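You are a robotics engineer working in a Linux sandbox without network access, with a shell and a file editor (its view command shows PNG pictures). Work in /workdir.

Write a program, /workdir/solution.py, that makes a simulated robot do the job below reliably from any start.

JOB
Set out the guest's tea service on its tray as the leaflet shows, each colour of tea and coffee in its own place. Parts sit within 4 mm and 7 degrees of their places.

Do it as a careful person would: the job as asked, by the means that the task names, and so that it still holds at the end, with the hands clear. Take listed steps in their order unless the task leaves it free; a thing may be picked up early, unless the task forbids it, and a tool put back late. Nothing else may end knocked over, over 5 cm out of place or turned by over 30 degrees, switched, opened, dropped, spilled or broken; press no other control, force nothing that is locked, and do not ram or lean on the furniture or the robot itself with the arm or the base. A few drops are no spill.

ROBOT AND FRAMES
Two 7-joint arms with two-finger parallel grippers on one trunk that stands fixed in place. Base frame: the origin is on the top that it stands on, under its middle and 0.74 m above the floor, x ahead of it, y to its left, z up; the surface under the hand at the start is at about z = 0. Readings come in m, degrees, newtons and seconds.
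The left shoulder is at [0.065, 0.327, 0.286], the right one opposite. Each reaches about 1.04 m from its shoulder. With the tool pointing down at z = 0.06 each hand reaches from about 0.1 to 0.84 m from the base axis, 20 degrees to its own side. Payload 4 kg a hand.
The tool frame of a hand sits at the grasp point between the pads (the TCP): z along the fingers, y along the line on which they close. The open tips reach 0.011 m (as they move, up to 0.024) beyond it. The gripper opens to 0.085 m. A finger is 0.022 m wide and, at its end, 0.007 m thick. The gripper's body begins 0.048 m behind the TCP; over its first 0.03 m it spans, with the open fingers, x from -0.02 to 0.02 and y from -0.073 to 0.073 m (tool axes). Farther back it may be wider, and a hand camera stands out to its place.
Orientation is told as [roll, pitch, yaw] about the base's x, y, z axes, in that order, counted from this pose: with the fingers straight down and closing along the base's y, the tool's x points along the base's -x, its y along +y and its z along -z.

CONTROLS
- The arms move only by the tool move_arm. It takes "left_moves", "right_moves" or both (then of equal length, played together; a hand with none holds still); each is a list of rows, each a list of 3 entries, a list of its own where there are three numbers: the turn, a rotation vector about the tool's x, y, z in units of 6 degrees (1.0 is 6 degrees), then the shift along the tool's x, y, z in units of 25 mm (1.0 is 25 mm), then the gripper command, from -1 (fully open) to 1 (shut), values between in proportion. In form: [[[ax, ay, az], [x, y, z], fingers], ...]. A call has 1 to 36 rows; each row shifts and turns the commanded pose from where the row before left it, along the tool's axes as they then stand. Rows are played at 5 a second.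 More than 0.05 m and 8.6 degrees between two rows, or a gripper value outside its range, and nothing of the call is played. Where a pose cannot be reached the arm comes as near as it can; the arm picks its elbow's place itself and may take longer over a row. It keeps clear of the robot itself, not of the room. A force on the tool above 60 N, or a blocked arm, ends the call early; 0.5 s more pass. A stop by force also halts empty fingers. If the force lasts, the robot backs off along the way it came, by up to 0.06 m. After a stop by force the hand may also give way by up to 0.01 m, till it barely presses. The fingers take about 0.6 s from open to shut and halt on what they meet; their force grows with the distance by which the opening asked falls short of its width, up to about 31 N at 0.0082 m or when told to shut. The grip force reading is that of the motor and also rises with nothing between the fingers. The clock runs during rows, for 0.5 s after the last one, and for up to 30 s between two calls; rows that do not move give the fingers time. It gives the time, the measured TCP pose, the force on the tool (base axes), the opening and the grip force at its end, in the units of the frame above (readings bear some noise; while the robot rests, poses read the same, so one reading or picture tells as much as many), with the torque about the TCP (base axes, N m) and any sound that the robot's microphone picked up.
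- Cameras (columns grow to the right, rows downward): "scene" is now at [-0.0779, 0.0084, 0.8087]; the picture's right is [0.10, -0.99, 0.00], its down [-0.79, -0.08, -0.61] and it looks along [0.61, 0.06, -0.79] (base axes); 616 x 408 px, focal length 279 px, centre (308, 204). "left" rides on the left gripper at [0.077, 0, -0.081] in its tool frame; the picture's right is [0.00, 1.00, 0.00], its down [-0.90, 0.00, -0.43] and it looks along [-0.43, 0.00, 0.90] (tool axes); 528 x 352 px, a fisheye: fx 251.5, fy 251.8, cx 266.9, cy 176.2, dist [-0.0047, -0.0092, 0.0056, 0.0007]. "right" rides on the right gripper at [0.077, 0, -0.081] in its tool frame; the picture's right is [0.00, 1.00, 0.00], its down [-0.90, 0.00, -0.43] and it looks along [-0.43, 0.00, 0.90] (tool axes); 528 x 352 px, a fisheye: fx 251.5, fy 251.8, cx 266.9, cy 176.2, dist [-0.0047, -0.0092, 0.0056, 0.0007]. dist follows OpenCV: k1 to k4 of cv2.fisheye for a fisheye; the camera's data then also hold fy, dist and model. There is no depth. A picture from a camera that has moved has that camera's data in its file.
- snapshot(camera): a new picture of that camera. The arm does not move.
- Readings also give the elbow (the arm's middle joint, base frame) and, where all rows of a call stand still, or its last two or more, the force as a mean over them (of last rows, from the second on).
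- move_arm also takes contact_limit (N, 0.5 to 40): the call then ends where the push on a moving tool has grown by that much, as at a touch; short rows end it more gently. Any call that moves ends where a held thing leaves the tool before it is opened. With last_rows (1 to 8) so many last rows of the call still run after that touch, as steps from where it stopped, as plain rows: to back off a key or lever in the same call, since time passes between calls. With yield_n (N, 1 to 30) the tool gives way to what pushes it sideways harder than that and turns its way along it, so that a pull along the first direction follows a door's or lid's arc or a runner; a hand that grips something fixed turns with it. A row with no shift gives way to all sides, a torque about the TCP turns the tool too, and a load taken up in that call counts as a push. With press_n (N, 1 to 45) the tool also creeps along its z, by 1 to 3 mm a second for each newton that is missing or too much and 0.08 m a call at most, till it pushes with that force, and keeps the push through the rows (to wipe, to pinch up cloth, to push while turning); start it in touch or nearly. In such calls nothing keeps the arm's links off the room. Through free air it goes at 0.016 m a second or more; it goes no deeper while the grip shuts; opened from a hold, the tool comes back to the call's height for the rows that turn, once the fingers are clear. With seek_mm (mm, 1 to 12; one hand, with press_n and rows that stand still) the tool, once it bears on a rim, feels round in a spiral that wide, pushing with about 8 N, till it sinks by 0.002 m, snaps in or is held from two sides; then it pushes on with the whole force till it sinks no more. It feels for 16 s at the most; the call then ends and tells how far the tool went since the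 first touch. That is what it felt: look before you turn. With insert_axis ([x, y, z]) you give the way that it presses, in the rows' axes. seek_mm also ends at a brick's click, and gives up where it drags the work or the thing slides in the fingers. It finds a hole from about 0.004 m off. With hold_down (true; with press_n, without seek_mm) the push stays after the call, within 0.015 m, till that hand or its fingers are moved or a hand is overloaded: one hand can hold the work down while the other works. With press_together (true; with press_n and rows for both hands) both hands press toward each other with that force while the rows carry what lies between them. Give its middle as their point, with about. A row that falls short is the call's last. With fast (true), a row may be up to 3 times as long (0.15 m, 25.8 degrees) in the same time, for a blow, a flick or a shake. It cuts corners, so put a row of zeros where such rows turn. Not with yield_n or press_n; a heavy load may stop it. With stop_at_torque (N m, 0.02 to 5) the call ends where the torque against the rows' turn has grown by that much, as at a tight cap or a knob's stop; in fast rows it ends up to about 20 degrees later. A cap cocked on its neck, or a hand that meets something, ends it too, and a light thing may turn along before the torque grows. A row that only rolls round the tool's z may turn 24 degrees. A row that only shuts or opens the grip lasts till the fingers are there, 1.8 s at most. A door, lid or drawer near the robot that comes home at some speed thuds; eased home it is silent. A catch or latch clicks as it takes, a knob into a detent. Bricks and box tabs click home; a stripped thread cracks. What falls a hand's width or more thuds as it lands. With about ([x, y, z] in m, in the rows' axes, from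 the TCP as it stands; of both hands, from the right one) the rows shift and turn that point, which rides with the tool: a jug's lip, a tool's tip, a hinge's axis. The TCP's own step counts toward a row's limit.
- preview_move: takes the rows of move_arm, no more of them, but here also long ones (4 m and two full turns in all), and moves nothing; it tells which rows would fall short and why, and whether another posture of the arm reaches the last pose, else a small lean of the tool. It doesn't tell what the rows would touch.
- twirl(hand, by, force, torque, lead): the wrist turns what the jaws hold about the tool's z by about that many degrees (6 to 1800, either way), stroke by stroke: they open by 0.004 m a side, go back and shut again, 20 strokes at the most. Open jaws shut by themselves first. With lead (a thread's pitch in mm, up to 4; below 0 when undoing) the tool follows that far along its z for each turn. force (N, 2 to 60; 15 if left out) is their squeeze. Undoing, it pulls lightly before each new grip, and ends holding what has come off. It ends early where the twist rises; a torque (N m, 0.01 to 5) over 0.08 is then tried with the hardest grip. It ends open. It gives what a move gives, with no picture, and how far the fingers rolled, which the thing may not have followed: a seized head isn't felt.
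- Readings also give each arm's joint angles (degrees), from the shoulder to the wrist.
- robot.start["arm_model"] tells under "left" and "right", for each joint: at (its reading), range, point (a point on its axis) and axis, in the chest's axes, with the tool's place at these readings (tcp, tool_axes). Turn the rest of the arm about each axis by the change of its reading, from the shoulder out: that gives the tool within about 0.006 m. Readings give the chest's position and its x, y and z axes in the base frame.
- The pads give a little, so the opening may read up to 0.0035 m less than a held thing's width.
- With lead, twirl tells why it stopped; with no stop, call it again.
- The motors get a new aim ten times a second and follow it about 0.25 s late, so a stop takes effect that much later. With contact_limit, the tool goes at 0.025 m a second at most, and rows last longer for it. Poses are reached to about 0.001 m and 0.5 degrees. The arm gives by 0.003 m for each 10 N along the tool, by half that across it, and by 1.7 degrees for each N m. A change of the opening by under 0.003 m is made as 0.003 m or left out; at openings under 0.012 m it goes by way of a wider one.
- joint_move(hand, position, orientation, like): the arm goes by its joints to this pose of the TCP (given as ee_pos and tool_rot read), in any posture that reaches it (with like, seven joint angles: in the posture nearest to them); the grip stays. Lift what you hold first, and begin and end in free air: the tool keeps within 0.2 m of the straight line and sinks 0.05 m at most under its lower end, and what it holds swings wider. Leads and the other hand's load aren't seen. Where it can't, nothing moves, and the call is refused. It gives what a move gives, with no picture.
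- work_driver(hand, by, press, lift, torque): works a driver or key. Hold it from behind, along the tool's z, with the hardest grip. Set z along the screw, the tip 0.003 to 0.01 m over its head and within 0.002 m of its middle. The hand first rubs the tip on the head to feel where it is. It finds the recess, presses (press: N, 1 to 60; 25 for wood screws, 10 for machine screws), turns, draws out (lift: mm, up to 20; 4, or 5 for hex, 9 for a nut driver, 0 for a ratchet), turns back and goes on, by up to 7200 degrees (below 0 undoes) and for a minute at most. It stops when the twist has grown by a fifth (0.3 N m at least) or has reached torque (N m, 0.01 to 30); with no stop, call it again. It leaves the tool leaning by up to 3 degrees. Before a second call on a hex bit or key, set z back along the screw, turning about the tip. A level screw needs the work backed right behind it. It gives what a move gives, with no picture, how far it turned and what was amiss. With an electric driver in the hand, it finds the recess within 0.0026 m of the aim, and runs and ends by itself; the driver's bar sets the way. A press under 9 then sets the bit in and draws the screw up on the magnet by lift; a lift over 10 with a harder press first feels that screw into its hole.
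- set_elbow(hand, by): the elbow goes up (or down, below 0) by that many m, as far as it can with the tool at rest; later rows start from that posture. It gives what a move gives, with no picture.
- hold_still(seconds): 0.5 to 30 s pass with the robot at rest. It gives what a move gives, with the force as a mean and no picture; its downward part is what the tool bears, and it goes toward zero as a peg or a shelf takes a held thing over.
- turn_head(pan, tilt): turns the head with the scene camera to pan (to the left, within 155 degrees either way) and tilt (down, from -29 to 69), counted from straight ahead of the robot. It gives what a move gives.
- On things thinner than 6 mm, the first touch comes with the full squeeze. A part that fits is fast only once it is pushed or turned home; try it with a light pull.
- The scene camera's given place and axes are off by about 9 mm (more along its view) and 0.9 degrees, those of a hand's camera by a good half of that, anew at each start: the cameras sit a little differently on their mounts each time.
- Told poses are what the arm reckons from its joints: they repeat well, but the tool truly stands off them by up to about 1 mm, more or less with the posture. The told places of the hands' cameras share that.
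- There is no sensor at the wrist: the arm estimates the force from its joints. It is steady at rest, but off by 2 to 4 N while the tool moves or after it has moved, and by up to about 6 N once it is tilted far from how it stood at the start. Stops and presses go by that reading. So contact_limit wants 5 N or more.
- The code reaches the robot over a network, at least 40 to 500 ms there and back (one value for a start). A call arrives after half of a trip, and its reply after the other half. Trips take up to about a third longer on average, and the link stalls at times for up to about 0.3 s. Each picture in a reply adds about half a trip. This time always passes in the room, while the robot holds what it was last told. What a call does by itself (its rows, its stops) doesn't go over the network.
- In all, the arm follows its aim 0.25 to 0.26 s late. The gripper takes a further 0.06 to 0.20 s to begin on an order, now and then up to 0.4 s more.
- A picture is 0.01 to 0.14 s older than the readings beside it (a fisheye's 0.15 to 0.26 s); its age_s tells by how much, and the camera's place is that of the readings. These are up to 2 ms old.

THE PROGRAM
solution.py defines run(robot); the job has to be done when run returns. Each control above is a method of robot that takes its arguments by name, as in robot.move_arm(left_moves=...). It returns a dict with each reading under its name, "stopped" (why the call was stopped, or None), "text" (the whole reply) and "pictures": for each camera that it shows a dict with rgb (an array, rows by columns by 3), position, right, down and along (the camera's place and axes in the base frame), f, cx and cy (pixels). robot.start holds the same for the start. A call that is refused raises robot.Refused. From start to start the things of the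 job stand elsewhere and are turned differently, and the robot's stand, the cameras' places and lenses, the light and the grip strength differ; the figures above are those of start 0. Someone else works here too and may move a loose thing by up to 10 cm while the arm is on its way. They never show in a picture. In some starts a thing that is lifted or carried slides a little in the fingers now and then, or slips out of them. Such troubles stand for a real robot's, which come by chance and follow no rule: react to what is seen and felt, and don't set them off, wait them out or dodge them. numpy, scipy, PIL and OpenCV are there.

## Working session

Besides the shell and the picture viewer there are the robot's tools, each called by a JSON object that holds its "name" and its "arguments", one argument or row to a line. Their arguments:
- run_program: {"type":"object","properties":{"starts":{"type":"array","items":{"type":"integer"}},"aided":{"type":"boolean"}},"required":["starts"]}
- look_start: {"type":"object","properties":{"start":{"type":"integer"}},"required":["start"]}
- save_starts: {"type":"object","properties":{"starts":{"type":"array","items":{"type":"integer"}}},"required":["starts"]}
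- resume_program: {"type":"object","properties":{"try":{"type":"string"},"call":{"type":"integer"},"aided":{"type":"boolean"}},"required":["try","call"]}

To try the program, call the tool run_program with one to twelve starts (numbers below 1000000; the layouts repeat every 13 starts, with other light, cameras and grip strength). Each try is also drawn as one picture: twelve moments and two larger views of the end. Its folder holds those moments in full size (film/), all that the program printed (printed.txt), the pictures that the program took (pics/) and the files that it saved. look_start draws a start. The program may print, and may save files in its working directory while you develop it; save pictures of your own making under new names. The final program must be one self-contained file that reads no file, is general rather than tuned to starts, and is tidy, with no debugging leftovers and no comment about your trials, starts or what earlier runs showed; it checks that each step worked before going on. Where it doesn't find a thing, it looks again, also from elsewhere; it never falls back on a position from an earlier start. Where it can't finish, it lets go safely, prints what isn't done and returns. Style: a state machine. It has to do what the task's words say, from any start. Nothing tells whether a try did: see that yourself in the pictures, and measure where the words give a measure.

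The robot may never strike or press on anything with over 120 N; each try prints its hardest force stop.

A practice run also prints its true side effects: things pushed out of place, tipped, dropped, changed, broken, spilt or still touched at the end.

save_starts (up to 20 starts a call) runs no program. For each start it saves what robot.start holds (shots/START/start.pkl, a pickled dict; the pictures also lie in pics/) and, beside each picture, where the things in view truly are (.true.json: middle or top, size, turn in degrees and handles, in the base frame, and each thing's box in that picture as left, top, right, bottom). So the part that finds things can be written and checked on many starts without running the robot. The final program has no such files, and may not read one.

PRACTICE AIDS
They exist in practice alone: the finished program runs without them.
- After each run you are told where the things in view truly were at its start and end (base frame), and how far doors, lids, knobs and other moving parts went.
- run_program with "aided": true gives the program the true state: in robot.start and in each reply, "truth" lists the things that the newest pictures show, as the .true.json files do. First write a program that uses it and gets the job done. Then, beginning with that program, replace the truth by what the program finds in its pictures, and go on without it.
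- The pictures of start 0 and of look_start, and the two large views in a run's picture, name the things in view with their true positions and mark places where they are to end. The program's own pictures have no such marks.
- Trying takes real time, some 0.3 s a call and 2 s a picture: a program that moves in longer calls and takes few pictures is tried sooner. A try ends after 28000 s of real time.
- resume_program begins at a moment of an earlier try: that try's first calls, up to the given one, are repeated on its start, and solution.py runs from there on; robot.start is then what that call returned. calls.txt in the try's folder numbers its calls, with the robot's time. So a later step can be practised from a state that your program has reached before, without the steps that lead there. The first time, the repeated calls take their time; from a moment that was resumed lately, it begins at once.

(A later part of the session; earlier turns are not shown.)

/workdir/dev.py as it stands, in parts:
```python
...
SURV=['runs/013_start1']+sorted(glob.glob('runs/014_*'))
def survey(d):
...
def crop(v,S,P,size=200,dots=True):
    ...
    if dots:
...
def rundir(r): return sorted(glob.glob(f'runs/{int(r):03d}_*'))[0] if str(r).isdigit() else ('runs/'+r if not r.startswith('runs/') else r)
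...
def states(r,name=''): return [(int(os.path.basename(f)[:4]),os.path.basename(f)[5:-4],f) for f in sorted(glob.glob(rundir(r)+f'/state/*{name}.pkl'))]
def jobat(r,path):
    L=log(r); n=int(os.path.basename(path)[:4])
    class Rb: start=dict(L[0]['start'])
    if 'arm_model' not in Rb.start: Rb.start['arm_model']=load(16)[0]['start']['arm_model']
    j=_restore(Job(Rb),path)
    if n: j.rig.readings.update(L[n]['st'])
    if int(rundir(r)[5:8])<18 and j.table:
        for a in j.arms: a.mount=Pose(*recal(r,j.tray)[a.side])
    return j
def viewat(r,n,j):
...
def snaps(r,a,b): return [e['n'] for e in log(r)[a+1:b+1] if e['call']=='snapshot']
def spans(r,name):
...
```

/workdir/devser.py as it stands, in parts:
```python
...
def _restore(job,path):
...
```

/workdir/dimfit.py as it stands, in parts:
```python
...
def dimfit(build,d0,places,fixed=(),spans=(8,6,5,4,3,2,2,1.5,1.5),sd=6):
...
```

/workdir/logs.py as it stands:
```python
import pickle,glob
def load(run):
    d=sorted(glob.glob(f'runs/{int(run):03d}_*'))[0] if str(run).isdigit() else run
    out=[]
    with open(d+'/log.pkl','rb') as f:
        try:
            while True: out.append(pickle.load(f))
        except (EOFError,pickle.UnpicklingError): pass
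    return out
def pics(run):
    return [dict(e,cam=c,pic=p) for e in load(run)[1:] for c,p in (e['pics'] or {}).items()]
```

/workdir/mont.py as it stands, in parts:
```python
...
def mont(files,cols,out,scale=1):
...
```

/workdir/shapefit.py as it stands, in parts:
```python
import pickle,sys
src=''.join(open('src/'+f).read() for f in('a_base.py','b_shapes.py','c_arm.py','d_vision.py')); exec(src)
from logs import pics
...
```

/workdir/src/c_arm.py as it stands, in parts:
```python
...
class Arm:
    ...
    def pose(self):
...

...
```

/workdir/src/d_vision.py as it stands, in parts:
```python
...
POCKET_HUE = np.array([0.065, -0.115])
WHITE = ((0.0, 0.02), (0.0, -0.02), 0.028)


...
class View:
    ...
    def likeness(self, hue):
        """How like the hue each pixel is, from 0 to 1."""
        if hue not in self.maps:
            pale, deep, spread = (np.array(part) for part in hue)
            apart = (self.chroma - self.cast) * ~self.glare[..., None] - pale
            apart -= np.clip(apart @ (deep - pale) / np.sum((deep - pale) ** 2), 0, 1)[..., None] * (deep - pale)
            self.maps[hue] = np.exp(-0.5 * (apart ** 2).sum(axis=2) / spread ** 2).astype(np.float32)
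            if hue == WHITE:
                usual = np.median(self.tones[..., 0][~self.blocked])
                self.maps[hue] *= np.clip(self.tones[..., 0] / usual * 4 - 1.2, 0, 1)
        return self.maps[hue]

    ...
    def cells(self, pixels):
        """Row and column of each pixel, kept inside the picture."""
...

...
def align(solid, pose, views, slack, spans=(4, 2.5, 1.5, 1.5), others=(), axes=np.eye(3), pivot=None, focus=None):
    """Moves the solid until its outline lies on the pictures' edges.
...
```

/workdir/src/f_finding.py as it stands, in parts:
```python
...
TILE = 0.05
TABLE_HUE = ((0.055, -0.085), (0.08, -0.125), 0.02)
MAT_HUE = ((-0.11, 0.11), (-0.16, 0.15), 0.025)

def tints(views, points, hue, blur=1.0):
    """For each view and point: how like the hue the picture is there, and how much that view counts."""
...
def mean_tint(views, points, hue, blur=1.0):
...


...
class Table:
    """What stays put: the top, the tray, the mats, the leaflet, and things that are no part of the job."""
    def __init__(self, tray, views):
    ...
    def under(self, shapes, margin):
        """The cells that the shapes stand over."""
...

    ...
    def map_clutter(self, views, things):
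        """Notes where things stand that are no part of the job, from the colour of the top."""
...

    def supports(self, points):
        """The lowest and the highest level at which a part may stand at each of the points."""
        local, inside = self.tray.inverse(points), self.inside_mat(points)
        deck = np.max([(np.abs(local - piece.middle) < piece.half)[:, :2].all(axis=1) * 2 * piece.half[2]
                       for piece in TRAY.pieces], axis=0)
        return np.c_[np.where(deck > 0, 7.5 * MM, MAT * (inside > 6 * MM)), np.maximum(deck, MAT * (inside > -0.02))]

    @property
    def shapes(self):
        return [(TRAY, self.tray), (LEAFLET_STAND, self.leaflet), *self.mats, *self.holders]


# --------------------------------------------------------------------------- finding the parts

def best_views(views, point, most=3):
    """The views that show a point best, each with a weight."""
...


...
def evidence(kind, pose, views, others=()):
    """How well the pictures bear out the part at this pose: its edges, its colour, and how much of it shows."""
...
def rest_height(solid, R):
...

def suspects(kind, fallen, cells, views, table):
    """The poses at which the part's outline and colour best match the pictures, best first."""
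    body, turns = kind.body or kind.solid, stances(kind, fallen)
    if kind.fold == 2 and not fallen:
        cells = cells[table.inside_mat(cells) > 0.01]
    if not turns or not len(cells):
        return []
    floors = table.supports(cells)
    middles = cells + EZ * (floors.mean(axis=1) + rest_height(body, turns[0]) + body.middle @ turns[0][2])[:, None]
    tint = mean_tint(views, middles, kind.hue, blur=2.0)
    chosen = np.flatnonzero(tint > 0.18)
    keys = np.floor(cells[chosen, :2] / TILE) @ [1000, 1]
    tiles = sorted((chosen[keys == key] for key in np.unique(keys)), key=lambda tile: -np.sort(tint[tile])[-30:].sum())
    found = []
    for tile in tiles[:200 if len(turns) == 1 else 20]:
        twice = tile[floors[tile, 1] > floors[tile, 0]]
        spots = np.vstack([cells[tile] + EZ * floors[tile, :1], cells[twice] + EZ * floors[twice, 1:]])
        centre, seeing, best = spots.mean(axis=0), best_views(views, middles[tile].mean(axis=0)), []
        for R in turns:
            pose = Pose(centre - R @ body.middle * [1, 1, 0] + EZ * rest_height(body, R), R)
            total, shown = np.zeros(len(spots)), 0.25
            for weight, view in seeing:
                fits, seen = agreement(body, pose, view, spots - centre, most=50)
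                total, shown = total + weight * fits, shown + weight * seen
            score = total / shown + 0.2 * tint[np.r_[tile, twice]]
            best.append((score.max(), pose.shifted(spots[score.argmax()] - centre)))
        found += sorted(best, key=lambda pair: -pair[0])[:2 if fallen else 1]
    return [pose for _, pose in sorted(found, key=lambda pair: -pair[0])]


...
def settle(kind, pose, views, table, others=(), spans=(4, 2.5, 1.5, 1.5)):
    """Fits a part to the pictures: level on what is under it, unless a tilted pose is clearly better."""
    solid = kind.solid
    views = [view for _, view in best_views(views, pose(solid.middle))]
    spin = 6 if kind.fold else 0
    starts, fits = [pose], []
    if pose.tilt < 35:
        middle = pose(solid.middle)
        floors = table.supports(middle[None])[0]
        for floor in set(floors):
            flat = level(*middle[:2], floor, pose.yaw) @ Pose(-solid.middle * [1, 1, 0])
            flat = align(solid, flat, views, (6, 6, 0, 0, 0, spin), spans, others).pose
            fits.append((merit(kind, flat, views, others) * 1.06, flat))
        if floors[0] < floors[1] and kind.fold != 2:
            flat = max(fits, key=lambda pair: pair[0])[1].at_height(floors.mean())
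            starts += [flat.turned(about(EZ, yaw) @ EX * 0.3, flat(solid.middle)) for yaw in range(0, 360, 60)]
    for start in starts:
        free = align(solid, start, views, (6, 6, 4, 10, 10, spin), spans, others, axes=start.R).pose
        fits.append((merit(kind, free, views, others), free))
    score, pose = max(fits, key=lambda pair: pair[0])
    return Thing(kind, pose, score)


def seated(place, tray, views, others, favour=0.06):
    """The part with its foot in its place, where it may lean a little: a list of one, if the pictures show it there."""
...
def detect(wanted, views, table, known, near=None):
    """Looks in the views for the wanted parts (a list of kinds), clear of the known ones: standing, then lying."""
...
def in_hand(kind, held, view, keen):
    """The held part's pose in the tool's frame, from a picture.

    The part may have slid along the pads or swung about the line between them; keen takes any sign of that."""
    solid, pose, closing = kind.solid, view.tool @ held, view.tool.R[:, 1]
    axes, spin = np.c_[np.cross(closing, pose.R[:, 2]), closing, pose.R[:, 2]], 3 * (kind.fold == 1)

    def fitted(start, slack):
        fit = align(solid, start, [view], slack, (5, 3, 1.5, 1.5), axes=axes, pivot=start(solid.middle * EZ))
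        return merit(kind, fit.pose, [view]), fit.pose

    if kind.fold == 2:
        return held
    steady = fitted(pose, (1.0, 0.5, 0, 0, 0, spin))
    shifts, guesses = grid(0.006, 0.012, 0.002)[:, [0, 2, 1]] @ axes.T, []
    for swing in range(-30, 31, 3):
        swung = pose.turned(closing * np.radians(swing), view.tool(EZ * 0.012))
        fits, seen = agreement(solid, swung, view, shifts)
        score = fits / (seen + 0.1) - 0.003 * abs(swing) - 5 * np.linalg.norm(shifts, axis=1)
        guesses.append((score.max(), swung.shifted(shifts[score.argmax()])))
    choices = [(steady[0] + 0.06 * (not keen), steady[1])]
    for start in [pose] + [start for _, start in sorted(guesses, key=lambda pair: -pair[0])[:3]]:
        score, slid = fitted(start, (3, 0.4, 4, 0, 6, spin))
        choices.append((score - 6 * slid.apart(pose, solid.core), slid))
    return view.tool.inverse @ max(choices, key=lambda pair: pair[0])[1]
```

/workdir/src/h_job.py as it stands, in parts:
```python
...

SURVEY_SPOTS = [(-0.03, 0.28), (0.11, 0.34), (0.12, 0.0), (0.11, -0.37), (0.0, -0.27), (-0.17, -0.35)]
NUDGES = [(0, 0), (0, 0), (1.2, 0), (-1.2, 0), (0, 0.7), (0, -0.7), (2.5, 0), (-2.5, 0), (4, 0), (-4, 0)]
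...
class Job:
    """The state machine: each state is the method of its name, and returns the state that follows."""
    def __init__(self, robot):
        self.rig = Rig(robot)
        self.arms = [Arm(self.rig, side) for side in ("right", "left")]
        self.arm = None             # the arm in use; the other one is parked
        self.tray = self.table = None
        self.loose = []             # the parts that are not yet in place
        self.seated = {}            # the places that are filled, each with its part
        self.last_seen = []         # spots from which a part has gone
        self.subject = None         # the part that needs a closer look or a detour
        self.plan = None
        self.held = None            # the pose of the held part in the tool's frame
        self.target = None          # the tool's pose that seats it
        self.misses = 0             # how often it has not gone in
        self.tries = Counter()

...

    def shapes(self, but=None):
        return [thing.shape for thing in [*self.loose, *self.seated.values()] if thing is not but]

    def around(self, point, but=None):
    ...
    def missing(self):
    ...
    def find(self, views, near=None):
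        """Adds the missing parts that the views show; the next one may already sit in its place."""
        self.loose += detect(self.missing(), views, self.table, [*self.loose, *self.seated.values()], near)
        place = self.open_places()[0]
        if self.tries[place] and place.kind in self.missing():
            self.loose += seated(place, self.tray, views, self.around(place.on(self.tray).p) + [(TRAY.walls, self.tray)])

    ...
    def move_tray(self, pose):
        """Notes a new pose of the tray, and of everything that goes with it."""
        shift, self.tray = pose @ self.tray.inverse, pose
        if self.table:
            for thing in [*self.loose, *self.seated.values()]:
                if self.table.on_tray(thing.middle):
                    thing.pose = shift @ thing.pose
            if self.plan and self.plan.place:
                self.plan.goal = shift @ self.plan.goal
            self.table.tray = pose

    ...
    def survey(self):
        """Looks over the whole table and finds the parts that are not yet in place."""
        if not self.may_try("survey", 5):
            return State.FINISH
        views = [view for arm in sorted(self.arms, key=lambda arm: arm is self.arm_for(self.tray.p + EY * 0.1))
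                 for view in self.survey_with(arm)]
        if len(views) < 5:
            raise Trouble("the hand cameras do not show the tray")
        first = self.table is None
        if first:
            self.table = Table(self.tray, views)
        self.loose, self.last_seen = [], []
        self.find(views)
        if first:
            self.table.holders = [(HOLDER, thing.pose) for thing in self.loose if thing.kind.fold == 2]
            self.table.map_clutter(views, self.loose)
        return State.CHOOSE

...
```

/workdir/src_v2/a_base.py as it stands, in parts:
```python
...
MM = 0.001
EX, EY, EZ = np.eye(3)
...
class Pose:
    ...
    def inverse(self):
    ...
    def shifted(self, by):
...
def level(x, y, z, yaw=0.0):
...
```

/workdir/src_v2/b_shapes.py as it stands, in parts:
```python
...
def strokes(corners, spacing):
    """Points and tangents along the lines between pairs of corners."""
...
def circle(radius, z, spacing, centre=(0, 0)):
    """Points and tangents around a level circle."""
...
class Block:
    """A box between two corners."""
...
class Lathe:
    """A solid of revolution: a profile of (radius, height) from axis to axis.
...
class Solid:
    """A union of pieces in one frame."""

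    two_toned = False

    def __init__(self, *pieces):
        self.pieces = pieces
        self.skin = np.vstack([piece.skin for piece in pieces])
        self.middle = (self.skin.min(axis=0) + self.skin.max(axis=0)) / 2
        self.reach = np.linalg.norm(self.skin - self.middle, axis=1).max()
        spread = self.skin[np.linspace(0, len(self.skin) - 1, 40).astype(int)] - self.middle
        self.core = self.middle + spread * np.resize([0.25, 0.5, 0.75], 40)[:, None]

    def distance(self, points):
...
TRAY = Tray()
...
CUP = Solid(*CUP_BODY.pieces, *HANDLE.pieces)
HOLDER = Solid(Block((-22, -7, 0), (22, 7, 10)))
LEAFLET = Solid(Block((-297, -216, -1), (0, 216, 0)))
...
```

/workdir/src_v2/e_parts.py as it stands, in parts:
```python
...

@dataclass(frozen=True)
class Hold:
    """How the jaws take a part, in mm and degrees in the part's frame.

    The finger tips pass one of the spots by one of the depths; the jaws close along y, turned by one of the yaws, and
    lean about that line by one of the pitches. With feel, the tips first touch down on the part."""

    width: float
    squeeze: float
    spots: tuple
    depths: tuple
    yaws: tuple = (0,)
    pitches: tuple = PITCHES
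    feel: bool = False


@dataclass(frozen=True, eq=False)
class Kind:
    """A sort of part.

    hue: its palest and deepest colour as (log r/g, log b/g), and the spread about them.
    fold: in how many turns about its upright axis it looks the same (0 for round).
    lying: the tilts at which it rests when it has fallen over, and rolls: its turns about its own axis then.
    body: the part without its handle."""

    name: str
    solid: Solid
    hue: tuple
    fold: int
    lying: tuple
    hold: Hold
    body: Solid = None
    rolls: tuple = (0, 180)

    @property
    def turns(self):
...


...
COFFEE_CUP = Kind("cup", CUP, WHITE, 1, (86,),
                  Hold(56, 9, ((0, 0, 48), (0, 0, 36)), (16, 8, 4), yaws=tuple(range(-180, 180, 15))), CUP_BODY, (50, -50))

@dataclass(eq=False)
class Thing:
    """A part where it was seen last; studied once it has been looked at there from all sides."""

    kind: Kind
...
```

View /workdir/v/a.png

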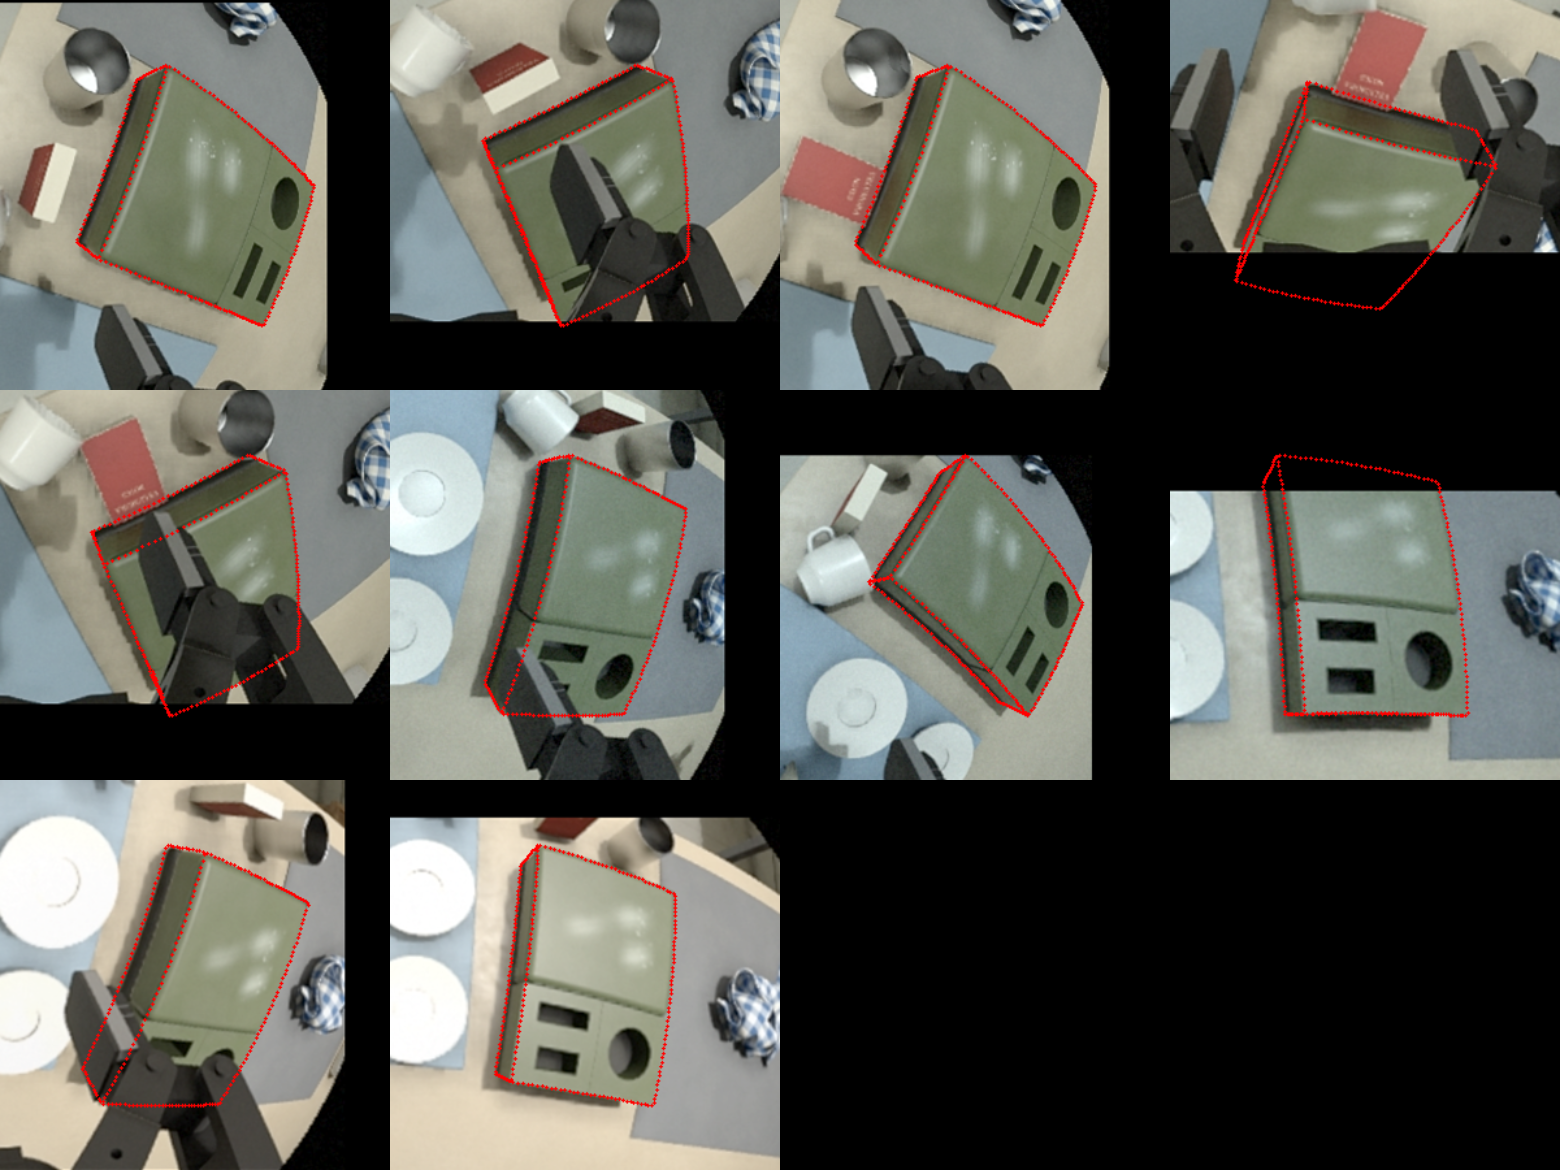

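```bash
cd /workdir
python - <<'E'
import re
def sub(f,a,b,n=1):
    s=open(f).read(); assert s.count(a)>=1,(f,a); open(f,'w').write(s.replace(a,b) if n==0 else s.replace(a,b,n))
sub('src/b_shapes.py','HOLDER = Solid(','''CASE = Solid(Block((-120, -85, 0), (120, 85, 60)))
BOOKLET = Solid(Block((-26, -8, 0), (26, 8, 81)))
BEAKER = Solid(Lathe([(0, 0), (26, 0), (25.5, 77), (0, 77)], rings=[1, 2], walls=[1]))
HOLDER = Solid(''')
sub('src/e_parts.py','''    lying: tuple
    hold: Hold
''','''    lying: tuple = ()
    hold: Hold = None
''')
sub('src/e_parts.py','''    @property
    def turns(self):''','''    @property
    def thin(self):
        """Whether the part is a thin plate, which stands only in its holder or its slot."""
        return self.hold is not None and self.hold.width < 6

    @property
    def turns(self):''')
sub('src/e_parts.py','''

@dataclass(eq=False)
class Thing:''','''
# Things of the room that are no part of the job, and have to be left alone.
BYSTANDERS = [Kind("case", CASE, ((-0.06, -0.19), (-0.11, -0.28), 0.04), 2),
              Kind("booklet", BOOKLET, ((0.45, -0.1), (0.95, -0.17), 0.08), 2),
              Kind("beaker", BEAKER, ((0.0, 0.0), (0.08, -0.14), 0.04), 0)]


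@dataclass(eq=False)
class Thing:''')
sub('src/f_finding.py','if kind.fold == 2 and not fallen:','if kind.thin and not fallen:')
sub('src/f_finding.py','floors[0] < floors[1] and kind.fold != 2','floors[0] < floors[1] and not kind.thin')
sub('src/f_finding.py','    if kind.fold == 2:\n        return held','    if kind.thin:\n        return held')
sub('src/h_job.py','thing.kind.fold == 2','thing.kind.thin',0)
E
cat > t27.py <<'E'
from dev import *
from multiprocessing import Pool
def job(d):
    cv2.setNumThreads(1)
    V,tray,T=survey(d); tb=Table(tray,[v for v in V if v.tag!='cal']); o=d[-7:]
    free = ndimage.binary_dilation(tb.top, iterations=2) & ~tb.behind_leaflet & ~tb.under([(TRAY,tray),*tb.mats],0)
    known=[]
    for k in BYSTANDERS:
        t0=time.time(); cells=tb.cells[(free&~tb.under([t.shape for t in known],0)).ravel()]
        G=[settle(k,p,V,tb,[t.shape for t in known]) for p in suspects(k,False,cells,V,tb)[:5]]
        G.sort(key=lambda t:-t.merit); known+=G[:1]
        o+=f'\n  {k.name} {time.time()-t0:.1f}s '+' | '.join(f'{(tray.inverse(t.pose.p)/MM).round()[:2]} {t.pose.yaw:.0f} t{t.pose.tilt:.0f} m{t.merit:.2f}' for t in G[:4])
    return o
if __name__=='__main__':
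    with Pool(2) as p: print('\n'.join(p.map(job,SURV,1)))
E
python t27.py
```

```text
_start1
  case 17.1s [ -15. -547.] 180 t0 m0.69 | [ -30. -547.] -0 t0 m0.51 | [  78. -547.] 0 t0 m0.43 | [  46. -547.] 180 t0 m0.39
  booklet 0.6s [ 162. -504.] 96 t0 m0.39 | [ 163. -519.] 95 t10 m0.31 | [ 168. -529.] 108 t0 m0.22
  beaker 1.9s [-288. -261.] -0 t0 m0.66 | [-288. -261.] -0 t0 m0.66 | [ 163. -597.] -0 t0 m0.51 | [ 141. -436.] 0 t3 m0.32
start13
  case 10.7s [ -15. -547.] -0 t0 m0.77 | [ -24. -546.] -180 t1 m0.56 | [  17. -582.] 90 t0 m0.44 | [  80. -547.] 0 t0 m0.43
  booklet 0.3s [ 169. -500.] 111 t0 m0.26 | [ 170. -500.] 114 t0 m0.23
  beaker 1.9s [ 162. -595.] -0 t0 m0.58 | [205. 229.] 0 t1 m0.28 | [205. 305.] -0 t6 m0.26 | [206. 262.] -0 t7 m0.26
start15
  case 11.0s [ -15. -548.] 180 t0 m0.79 | [ -29. -548.] -0 t0 m0.51 | [  21. -583.] 90 t0 m0.47 | [  21. -583.] 90 t0 m0.47
  booklet 0.2s 
  beaker 1.7s [-278. -300.] -0 t0 m0.66 | [-278. -300.] -0 t0 m0.66 | [ 162. -595.] -0 t0 m0.61 | [205. 381.] -0 t4 m0.40
start17
  case 13.7s [ -13. -548.] 180 t0 m0.82 | [ -29. -548.] -0 t0 m0.51 | [  81. -548.] 0 t0 m0.51 | [ -48. -583.] 90 t0 m0.44
  booklet 0.5s [ 164. -500.] 94 t0 m0.50 | [ 164. -500.] 94 t0 m0.49 | [ 174. -545.] 113 t0 m0.18
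  beaker 2.1s [ 164. -595.] 0 t0 m0.62 | [-286. -289.] -0 t4 m0.60 | [-286. -289.] -0 t4 m0.60 | [ 194. -369.] 1 t16 m0.54
start18
  case 13.2s [ -17. -548.] 180 t0 m0.73 | [ -29. -548.] 180 t0 m0.48 | [  78. -548.] -0 t0 m0.48 | [  19. -584.] 90 t0 m0.41
  booklet 0.5s [ 153. -498.] 73 t1 m0.22
  beaker 2.0s [ 160. -594.] 0 t4 m0.57 | [ 199. -347.] -0 t1 m0.56 | [ 193. -525.] -0 t8 m0.23 | [206. 387.] 0 t8 m0.22
start19
  case 15.9s [ -17. -547.] 179 t0 m0.76 | [ -30. -547.] 180 t0 m0.51 | [ -17. -559.] -1 t0 m0.43 | [  78. -548.] 0 t0 m0.42
  booklet 0.4s [ 155. -502.] 113 t0 m0.27 | [ 159. -518.] 94 t4 m0.25
  beaker 1.7s [ 199. -363.] 0 t4 m0.70 | [ 199. -371.] 0 t0 m0.70 | [ 162. -595.] 0 t0 m0.59 | [-385.  145.] 0 t0 m0.47
start21
  case 13.0s [ -12. -533.] 180 t0 m0.72 | [ -26. -533.] 180 t0 m0.49 | [  20. -571.] 90 t0 m0.41 | [  85. -534.] 1 t0 m0.40
  booklet 0.3s [ 165. -488.] 93 t0 m0.45 | [ 166. -510.] 94 t0 m0.25
  beaker 1.3s [ 125. -495.] 0 t12 m0.33 | [ 132. -514.] 0 t0 m0.26 | [ 177. -453.] 0 t6 m0.23 | [-175. -456.] -0 t6 m0.21
start22
  case 16.0s [ -15. -546.] 180 t0 m0.71 | [ -26. -546.] 180 t0 m0.52 | [  79. -548.] 0 t0 m0.41 | [  43. -550.] 177 t2 m0.36
  booklet 0.4s [ 163. -500.] 95 t0 m0.46 | [ 160. -512.] 94 t6 m0.24
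  beaker 1.5s [ 162. -595.] -0 t0 m0.63 | [-315.  175.] 0 t9 m0.51 | [ 221. -688.] 1 t18 m0.46 | [ 129. -526.] 0 t0 m0.30
start23
  case 13.0s [ -16. -547.] 180 t0 m0.73 | [ -29. -546.] -0 t0 m0.47 | [ -14. -493.] -180 t3 m0.45 | [  79. -547.] 0 t0 m0.39
  booklet 0.3s [ 150. -492.] 113 t3 m0.20
  beaker 1.8s [-223. -271.] 0 t0 m0.58 | [ 194. -433.] 0 t1 m0.51 | [-240. -248.] -0 t9 m0.47 | [-230. -261.] 0 t6 m0.42
start24
  case 13.0s [ -16. -547.] 180 t0 m0.79 | [ -28. -547.] 179 t0 m0.64 | [  77. -547.] -180 t0 m0.46 | [  46. -547.] 179 t0 m0.42
  booklet 0.5s [ 161. -501.] 95 t0 m0.42 | [ 161. -501.] 95 t0 m0.42
  beaker 2.0s [ 161. -596.] -0 t0 m0.63 | [195. -63.] -0 t6 m0.49 | [ 201. -332.] -0 t5 m0.48 | [204. 350.] -0 t0 m0.46
start25
  case 13.7s [ -16. -546.] 180 t0 m0.79 | [ -30. -546.] -0 t0 m0.52 | [  18. -582.] 90 t0 m0.44 | [ -14. -493.] -180 t2 m0.43
  booklet 0.3s [ 142. -469.] 151 t1 m0.08
  beaker 1.8s [ 162. -594.] -0 t0 m0.70 | [198. -32.] -0 t0 m0.48 | [ 168. -650.] 0 t7 m0.38 | [-160. -181.] -2 t12 m0.36
```

```bash
cd /workdir && cat > ed.py <<'E'
def sub(f,a,b,n=1):
    f='src/'+f if not f.startswith('src/') and f[1]=='_' else f
    s=open(f).read(); assert s.count(a)>=1,(f,a); assert n==0 or s.count(a)==1,('many',f,a); open(f,'w').write(s.replace(a,b))
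E
python - <<'E'
from ed import sub
sub('d_vision.py','''WHITE = ((0.0, 0.02), (0.0, -0.02), 0.028)
''','''

@dataclass(frozen=True)
class Hue:
    """A colour: its palest and deepest tint as (log r/g, log b/g), and the spread about them.

    light: the brightness, as a share of a picture's usual one, that rules the colour out, and that fully suits it."""

    pale: tuple
    deep: tuple
    spread: float
    light: tuple = (-1.0, 0.0)


WHITE = Hue((0.0, 0.02), (0.0, -0.02), 0.028, light=(0.3, 0.55))
''')
sub('d_vision.py','''            pale, deep, spread = (np.array(part) for part in hue)
''','''            pale, deep, (poor, good) = np.array(hue.pale), np.array(hue.deep), hue.light
''')
sub('d_vision.py','''            self.maps[hue] = np.exp(-0.5 * (apart ** 2).sum(axis=2) / spread ** 2).astype(np.float32)
            if hue == WHITE:
                usual = np.median(self.tones[..., 0][~self.blocked])
                self.maps[hue] *= np.clip(self.tones[..., 0] / usual * 4 - 1.2, 0, 1)
''','''            light = self.tones[..., 0] / np.median(self.tones[..., 0][~self.blocked])
            self.maps[hue] = (np.exp(-0.5 * (apart ** 2).sum(axis=2) / hue.spread ** 2)
                              * np.clip((light - poor) / (good - poor), 0, 1)).astype(np.float32)
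''')
import re
s=open('src/e_parts.py').read()
s=re.sub(r', \(\((-?[\d.]+), (-?[\d.]+)\), \((-?[\d.]+), (-?[\d.]+)\), ([\d.]+)\)',r', Hue((\1, \2), (\3, \4), \5)',s)
s=s.replace("    hue: its palest and deepest colour as (log r/g, log b/g), and the spread about them.\n","").replace("    hue: tuple\n","    hue: Hue\n")
s=s.replace('Hue((0.0, 0.0), (0.08, -0.14), 0.04), 0)','Hue((0.0, 0.05), (0.02, -0.03), 0.06, light=(0.7, 0.45)), 0)')
open('src/e_parts.py','w').write(s)
sub('f_finding.py','TABLE_HUE = (','TABLE_HUE = Hue(')
sub('f_finding.py','MAT_HUE = (','MAT_HUE = Hue(')
sub('b_shapes.py','''    def __init__(self, *pieces):
        self.pieces = pieces
''','''    def __init__(self, *pieces, core=None):
        self.pieces = pieces
''')
sub('b_shapes.py','''        self.core = self.middle + spread * np.resize([0.25, 0.5, 0.75], 40)[:, None]
''','''        self.core = self.middle + spread * np.resize([0.25, 0.5, 0.75], 40)[:, None] if core is None else core
''')
sub('b_shapes.py','"""A union of pieces in one frame."""','"""A union of pieces in one frame; its colour is judged at the points of its core."""')
sub('b_shapes.py','rings=[1, 2], walls=[1]))\nHOLDER','rings=[1, 2], walls=[1]), core=circle(14, 77, 6 * MM)[0])\nHOLDER')
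sub('f_finding.py','''    middles = cells + EZ * (floors.mean(axis=1) + rest_height(body, turns[0]) + body.middle @ turns[0][2])[:, None]
    tint = mean_tint(views, middles, kind.hue, blur=2.0)
''','''    height = rest_height(body, turns[0]) + body.core.mean(axis=0) @ turns[0][2]
    middles = cells + EZ * (floors.mean(axis=1) + height)[:, None]
    tint = mean_tint(views, middles, kind.hue, blur=2.0)
''')
E
grep -n "Hue(" src/e_parts.py | wc -l
python - <<'E'
from dev import *
for d in SURV:
    V,tray,T=survey(d); o=d[-7:]
    off=np.array([4,14,0])*MM*(d[-2:]=='21')
    for k,P in((BYSTANDERS[1],level(.162,-.501,0,95)),(BYSTANDERS[2],level(.162,-.595,0,0))):
        P=(tray@P).shifted(off); bv=best_views(V,P(k.solid.middle)); P=align(k.solid,P,[v for w,v in bv],(5,5,0,0,0,3*(k.fold>0))).pose
        L,W=tints(V,P(k.solid.core.mean(0))[None],k.hue,2.)
        o+=f'\n   {k.name} {np.round(evidence(k,P,V),2)} tint {mean_tint(V,P(k.solid.core.mean(0))[None],k.hue,2.).round(2)} {[(round(float(l),1),int(w)) for l,w in zip(L[:,0],W[:,0]) if w>2]}'
    print(o)
E
```

```text
14
_start1
   booklet [0.49 0.18 1.73] tint [0.2] [(0.0, 3), (0.0, 11), (0.6, 7)]
   beaker [0.48 0.57 0.81] tint [0.4] [(0.5, 6)]
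start13
   booklet [0.69 0.08 1.7 ] tint [0.04] [(0.0, 10), (0.1, 6)]
   beaker [0.54 0.8  1.88] tint [0.84] [(1.0, 8), (0.8, 5), (0.8, 3)]
start15
   booklet [0.7  0.06 1.38] tint [0.08] [(0.1, 3), (0.0, 10), (0.3, 3)]
   beaker [0.58 0.82 1.41] tint [0.91] [(1.0, 8), (1.0, 3)]
start17
   booklet [0.67 0.14 1.49] tint [0.17] [(0.2, 3), (0.0, 9), (0.6, 3)]
   beaker [0.55 0.76 1.41] tint [0.8] [(0.9, 8), (0.9, 3)]
start18
   booklet [0.62 0.08 1.33] tint [0.09] [(0.1, 3), (0.0, 10), (0.3, 3)]
   beaker [0.49 0.7  1.42] tint [0.61] [(0.7, 8), (0.7, 3)]
start19
   booklet [0.68 0.07 1.46] tint [0.07] [(0.0, 11), (0.2, 7)]
   beaker [0.52 0.75 1.21] tint [0.77] [(0.8, 10)]
start21
   booklet [0.65 0.11 1.31] tint [0.19] [(0.0, 12), (0.5, 8)]
   beaker [0.54 0.84 1.18] tint [0.91] [(1.0, 11)]
start22
   booklet [0.68 0.09 1.47] tint [0.1] [(0.0, 11), (0.3, 7)]
   beaker [0.59 0.82 1.25] tint [0.86] [(0.9, 10)]
start23
   booklet [0.63 0.05 1.57] tint [0.07] [(0.0, 11), (0.2, 7)]
   beaker [0.54 0.73 1.27] tint [0.83] [(0.9, 10)]
start24
   booklet [0.68 0.06 1.68] tint [0.06] [(0.0, 2), (0.0, 10), (0.2, 6)]
   beaker [0.55 0.85 1.46] tint [0.89] [(0.9, 9), (1.0, 5)]
start25
   booklet [0.61 0.   1.  ] tint [0.] [(0.0, 11)]
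   beaker [0.66 0.82 1.  ] tint [0.9] [(1.0, 10)]
```

```bash
cd /workdir && python - <<'E'
from ed import sub
sub('b_shapes.py','Block((-26, -8, 0), (26, 8, 81)))','Block((-26, -8, 0), (26, 8, 81)), core=strokes([((-22, 0, 81), (22, 0, 81))], 3 * MM)[0])')
sub('e_parts.py','Hue((0.45, -0.1), (0.95, -0.17), 0.08)','Hue((0.0, 0.0), (0.03, -0.07), 0.025, light=(1.0, 1.2))')
E
cat > t27.py <<'E'
from dev import *
from multiprocessing import Pool
def job(d):
    cv2.setNumThreads(1)
    V,tray,T=survey(d); tb=Table(tray,[v for v in V if v.tag!='cal']); o=d[-7:]
    free = ndimage.binary_dilation(tb.top, iterations=2) & ~tb.behind_leaflet & ~tb.under([(TRAY,tray),*tb.mats],0)
    known=[]; off=np.array([4,14,0])*MM*(d[-2:]=='21')
    for k,P in((BYSTANDERS[1],level(.162,-.501,0,95)),(BYSTANDERS[2],level(.162,-.595,0,0))):
        P=(tray@P).shifted(off); bv=best_views(V,P(k.solid.middle)); P=align(k.solid,P,[v for w,v in bv],(5,5,0,0,0,3*(k.fold>0))).pose
        t0=time.time(); cells=tb.cells[(free&~tb.under([t.shape for t in known],0)).ravel()]
        G=[settle(k,p,V,tb,[t.shape for t in known]) for p in suspects(k,False,cells,V,tb)[:5]]
        G.sort(key=lambda t:-t.merit); known+=G[:1]
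        o+=f'\n  {k.name} {np.round(evidence(k,P,V),2)} {time.time()-t0:.1f}s '+' | '.join(f'{(tray.inverse(t.pose.p)/MM).round()[:2]} {t.pose.yaw:.0f} t{t.pose.tilt:.0f} m{t.merit:.2f}' for t in G[:3])
    return o
if __name__=='__main__':
    with Pool(2) as p: print('\n'.join(p.map(job,SURV,1)))
E
python t27.py
```

```text
_start1
  booklet [0.49 0.91 1.73] 2.6s [ 162. -504.] 96 t0 m0.51 | [ 28. 456.] 178 t12 m0.33 | [ 132. -440.] 76 t0 m0.16
  beaker [0.48 0.57 0.81] 0.7s [ 163. -597.] 0 t0 m0.51 | [-328. -282.] -0 t4 m0.11 | [189. 288.] -0 t0 m0.08
start13
  booklet [0.69 0.92 1.7 ] 2.8s [ 162. -500.] 94 t0 m0.73 | [-79. 431.] 133 t0 m0.22 | [-41. 443.] 35 t0 m0.22
  beaker [0.54 0.8  1.88] 0.7s [ 162. -595.] -0 t0 m0.64 | [ 162. -595.] -0 t0 m0.64 | [ -87. -576.] -0 t0 m0.41
start15
  booklet [0.7  0.91 1.38] 3.1s [ 162. -500.] 94 t0 m0.74 | [ 79. 416.] 0 t7 m0.28 | [ 205. -364.] -7 t5 m0.27
  beaker [0.58 0.82 1.41] 0.6s [ 162. -595.] -0 t0 m0.65 | [ 162. -595.] -0 t0 m0.64 | [ 163. -615.] -0 t0 m0.19
start17
  booklet [0.67 0.91 1.49] 2.8s [ 164. -500.] 94 t0 m0.70 | [ 60. 417.] 178 t15 m0.29 | [138. 440.] 42 t0 m0.21
  beaker [0.55 0.76 1.41] 0.8s [ 164. -595.] 0 t0 m0.61 | [ 196. -367.] 1 t16 m0.53 | [ 196. -367.] 1 t17 m0.48
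start18
  booklet [0.62 0.86 1.33] 3.3s [ 161. -501.] 95 t0 m0.66 | [ 49. 417.] -2 t18 m0.35 | [-32. 415.] 41 t0 m0.25
  beaker [0.49 0.7  1.42] 0.5s [ 161. -597.] 0 t0 m0.56 | [ 162. -609.] -0 t0 m0.20 | [ 203. -361.] 0 t0 m0.19
start19
  booklet [0.68 0.87 1.46] 2.6s [ 162. -500.] 95 t0 m0.72 | [211. 423.] 37 t0 m0.32 | [ 197. -423.] 113 t1 m0.25
  beaker [0.52 0.75 1.21] 0.5s [ 162. -596.] -0 t1 m0.58 | [ 172. -593.] -0 t7 m0.40 | [ -92. -588.] -0 t5 m0.30
start21
  booklet [0.65 0.85 1.31] 2.7s [ 165. -488.] 93 t0 m0.68 | [204. 453.] 37 t3 m0.20 | [205. 444.] 27 t0 m0.17
  beaker [0.54 0.84 1.18] 0.7s [ -87. -575.] 0 t3 m0.29 | [ -86. -573.] -0 t3 m0.28 | [ 160. -569.] 0 t4 m0.23
start22
  booklet [0.68 0.87 1.47] 3.1s [ 163. -500.] 95 t0 m0.72 | [-150. -204.] 147 t0 m0.31 | [-142. -225.] 58 t0 m0.29
  beaker [0.59 0.82 1.25] 0.5s [ 162. -595.] -0 t0 m0.63 | [ 169. -595.] -0 t6 m0.46 | [ -87. -587.] -0 t3 m0.33
start23
  booklet [0.63 0.81 1.57] 2.3s [ 163. -500.] 95 t0 m0.67 | [ 180. -485.] 85 t0 m0.38 | [-232. -260.] 32 t0 m0.31
  beaker [0.54 0.73 1.27] 0.6s [ 162. -588.] 0 t0 m0.35 | [ -91. -590.] -0 t4 m0.29 | [ -89. -590.] -0 t3 m0.28
start24
  booklet [0.68 0.81 1.68] 3.7s [ 161. -501.] 95 t0 m0.72 | [199. -77.] 33 t0 m0.23 | [191. -26.] 171 t2 m0.17
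  beaker [0.55 0.85 1.46] 0.5s [ 161. -596.] -0 t0 m0.63 | [ 161. -597.] -0 t0 m0.63 | [-112. -502.] 0 t0 m0.28
start25
  booklet [0.61 0.88 1.  ] 2.4s [ 162. -500.] 94 t0 m0.65 | [ 178. -494.] 94 t0 m0.35 | [ 168. -434.] 90 t6 m0.28
  beaker [0.66 0.82 1.  ] 0.5s [ 162. -594.] -0 t0 m0.69 | [201. -33.] -0 t0 m0.39 | [ 164. -610.] -0 t0 m0.25
```

```bash
cd /workdir && python - <<'E'
from ed import sub
sub('h_job.py','''        self.last_seen = []         # spots''','''        self.bystanders = []        # things that are no part of the job
        self.last_seen = []         # spots''')
sub('h_job.py','''    def shapes(self, but=None):
        return [thing.shape for thing in [*self.loose, *self.seated.values()] if thing is not but]
''','''    def things(self):
        return [*self.loose, *self.seated.values(), *self.bystanders]

    def shapes(self, but=None):
        return [thing.shape for thing in self.things() if thing is not but]
''')
sub('h_job.py','''        self.loose += detect(self.missing(), views, self.table, [*self.loose, *self.seated.values()], near)
''','''        unmet = [kind for kind in BYSTANDERS if all(thing.kind is not kind for thing in self.bystanders)]
        for thing in detect(self.missing() + unmet, views, self.table, self.things(), near):
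            (self.bystanders if thing.kind in BYSTANDERS else self.loose).append(thing)
''')
sub('h_job.py','''            for thing in [*self.loose, *self.seated.values()]:
                if self.table.on_tray''','''            for thing in self.things():
                if self.table.on_tray''')
sub('h_job.py','self.table.map_clutter(views, self.loose)','self.table.map_clutter(views, self.things())')
sub('h_job.py','(0.11, -0.37), (0.0, -0.27)','(0.11, -0.37), (0.13, -0.5), (0.0, -0.27)')
sub('dev.py','''    j=_restore(Job(Rb),path)
''','''    j=_restore(Job(Rb),path)
    if j.table and not j.bystanders and int(rundir(r)[5:8])<20: j.bystanders=[Thing(k,j.tray@P) for k,P in zip(BYSTANDERS,(level(-.016,-.547,0),level(.162,-.501,0,95),level(.162,-.595,0)))]
''')
E
grep -n "survey ->" runs/019_*/trace.txt | cut -c1-120
cat > t28.py <<'E'
from dev import *
from multiprocessing import Pool
import t2
def sets():
    yield from (('S',d) for d in (SURV[0],SURV[8]))
    for r in('019_start1','019_start10'):
        yield (r,spans(r,'survey')[0])
def job(s):
    cv2.setNumThreads(1)
    if s[0]=='S': V,tray,T=survey(s[1])
    else:
        r,(a,b,f,_)=s; j=jobat(r,[x for x in states(r) if x[0]>=b][0][2]); V=[viewat(r,n,j) for n in snaps(r,a,b)]; tray=j.tray
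    tb=Table(tray,V); t0=time.time()
    F=detect(t2.ALL+BYSTANDERS,V,tb,[]); w=t2.ALL+BYSTANDERS
    for f in F: w.remove(f.kind)
    o=f'{s[1] if s[0]=="S" else s[0]} {time.time()-t0:.0f}s missing {[k.name for k in w]}'; I=[]
    for f in F:
        if f.kind is COFFEE_CUP or f.kind in BYSTANDERS: o+=f'\n   {f.kind.name} {(tray.inverse(f.middle)/MM).round()} z{f.pose.R[:,2].round(2)} x{f.pose.R[:,0].round(2)} m{f.merit:.2f} {np.round(evidence(f.kind,f.pose,V),2)}'
        if f.kind is COFFEE_CUP and f.fallen: I=[crop(v,*f.shape,300) for w,v in best_views(V,f.middle)]
    return o,(I+[np.zeros((300,300,3),np.uint8)]*3)[:3]
if __name__=='__main__':
    with Pool(2) as p: R=p.map(job,list(sets()),1)
    print('\n'.join(r[0] for r in R)); mont([i for r in R for i in r[1]],6,'v/a.png')
E
python t28.py
```

```text
runs/019_start1/trace.txt:2:5-32 t80 cpu29 survey -> CHOOSE ['cup']
runs/019_start10/trace.txt:2:5-33 t91 cpu29 survey -> CHOOSE []
runs/019_start10/trace.txt:75:256-284 t829 cpu9 survey -> CHOOSE []
runs/019_start10/trace.txt:89:326-354 t1034 cpu10 survey -> CHOOSE []
runs/019_start10/trace.txt:103:396-424 t1240 cpu9 survey -> CHOOSE []
runs/013_start1 58s missing []
   case [ -15. -547.   30.] z[0. 0. 1.] x[-1.  0.  0.] m0.69 [0.65 0.57 2.1 ]
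   cup [ 194. -156.   28.] z[0. 0. 1.] x[ 0.19  0.98 -0.  ] m0.62 [0.59 0.57 2.55]
   cup [ 148. -444.   26.] z[-0.5  -0.86  0.08] x[ 0.86 -0.5  -0.07] m0.53 [0.53 0.92 1.88]
   booklet [ 162. -504.   40.] z[-0.  0.  1.] x[-0.11  0.99 -0.  ] m0.51 [0.49 0.91 1.73]
   beaker [ 163. -597.   38.] z[0. 0. 1.] x[ 1.  0. -0.] m0.51 [0.48 0.57 0.81]
runs/014_start23 60s missing ['beaker']
   case [ -16. -547.   30.] z[-0.  0.  1.] x[-1.    0.01 -0.  ] m0.73 [0.69 0.62 2.01]
   booklet [ 163. -500.   41.] z[-0. -0.  1.] x[-0.08  1.    0.  ] m0.67 [0.63 0.81 1.57]
   cup [ 170. -239.   37.] z[-0. -0.  1.] x[-0.8  -0.59 -0.  ] m0.65 [0.61 0.79 2.44]
   cup [ 195. -448.   25.] z[ 0.46 -0.88  0.08] x[-0.63 -0.39 -0.67] m0.44 [0.44 0.85 1.47]
019_start1 68s missing []
   case [ -16. -547.   30.] z[-0.  0.  1.] x[-1.    0.01 -0.  ] m0.71 [0.67 0.58 1.98]
   cup [ 194. -156.   28.] z[-0.  0.  1.] x[ 0.22  0.97 -0.  ] m0.61 [0.55 0.68 2.74]
   beaker [ 163. -596.   38.] z[-0.  0.  1.] x[ 1. -0.  0.] m0.59 [0.55 0.62 1.  ]
   booklet [ 162. -504.   40.] z[0. 0. 1.] x[-0.07  1.   -0.  ] m0.53 [0.5  0.85 1.11]
   cup [ 139. -438.   33.] z[-0.49 -0.86  0.11] x[-0.42  0.34  0.84] m0.40 [0.4  0.95 1.75]
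019_start10 68s missing []
   case [ -17. -546.   30.] z[-0. -0.  1.] x[-1.    0.01 -0.  ] m0.74 [0.7  0.6  1.98]
   booklet [ 162. -500.   41.] z[-0.  0.  1.] x[-0.08  1.   -0.  ] m0.71 [0.67 0.91 1.62]
   cup [ 169. -239.   37.] z[-0. -0.  1.] x[-0.81 -0.59 -0.  ] m0.65 [0.61 0.72 2.44]
   beaker [ 162. -595.   38.] z[-0.  0.  1.] x[ 1. -0.  0.] m0.56 [0.53 0.78 1.27]
   cup [ 195. -448.   23.] z[ 0.48 -0.87  0.09] x[-0.63 -0.41 -0.66] m0.51 [0.51 0.88 1.59]
```

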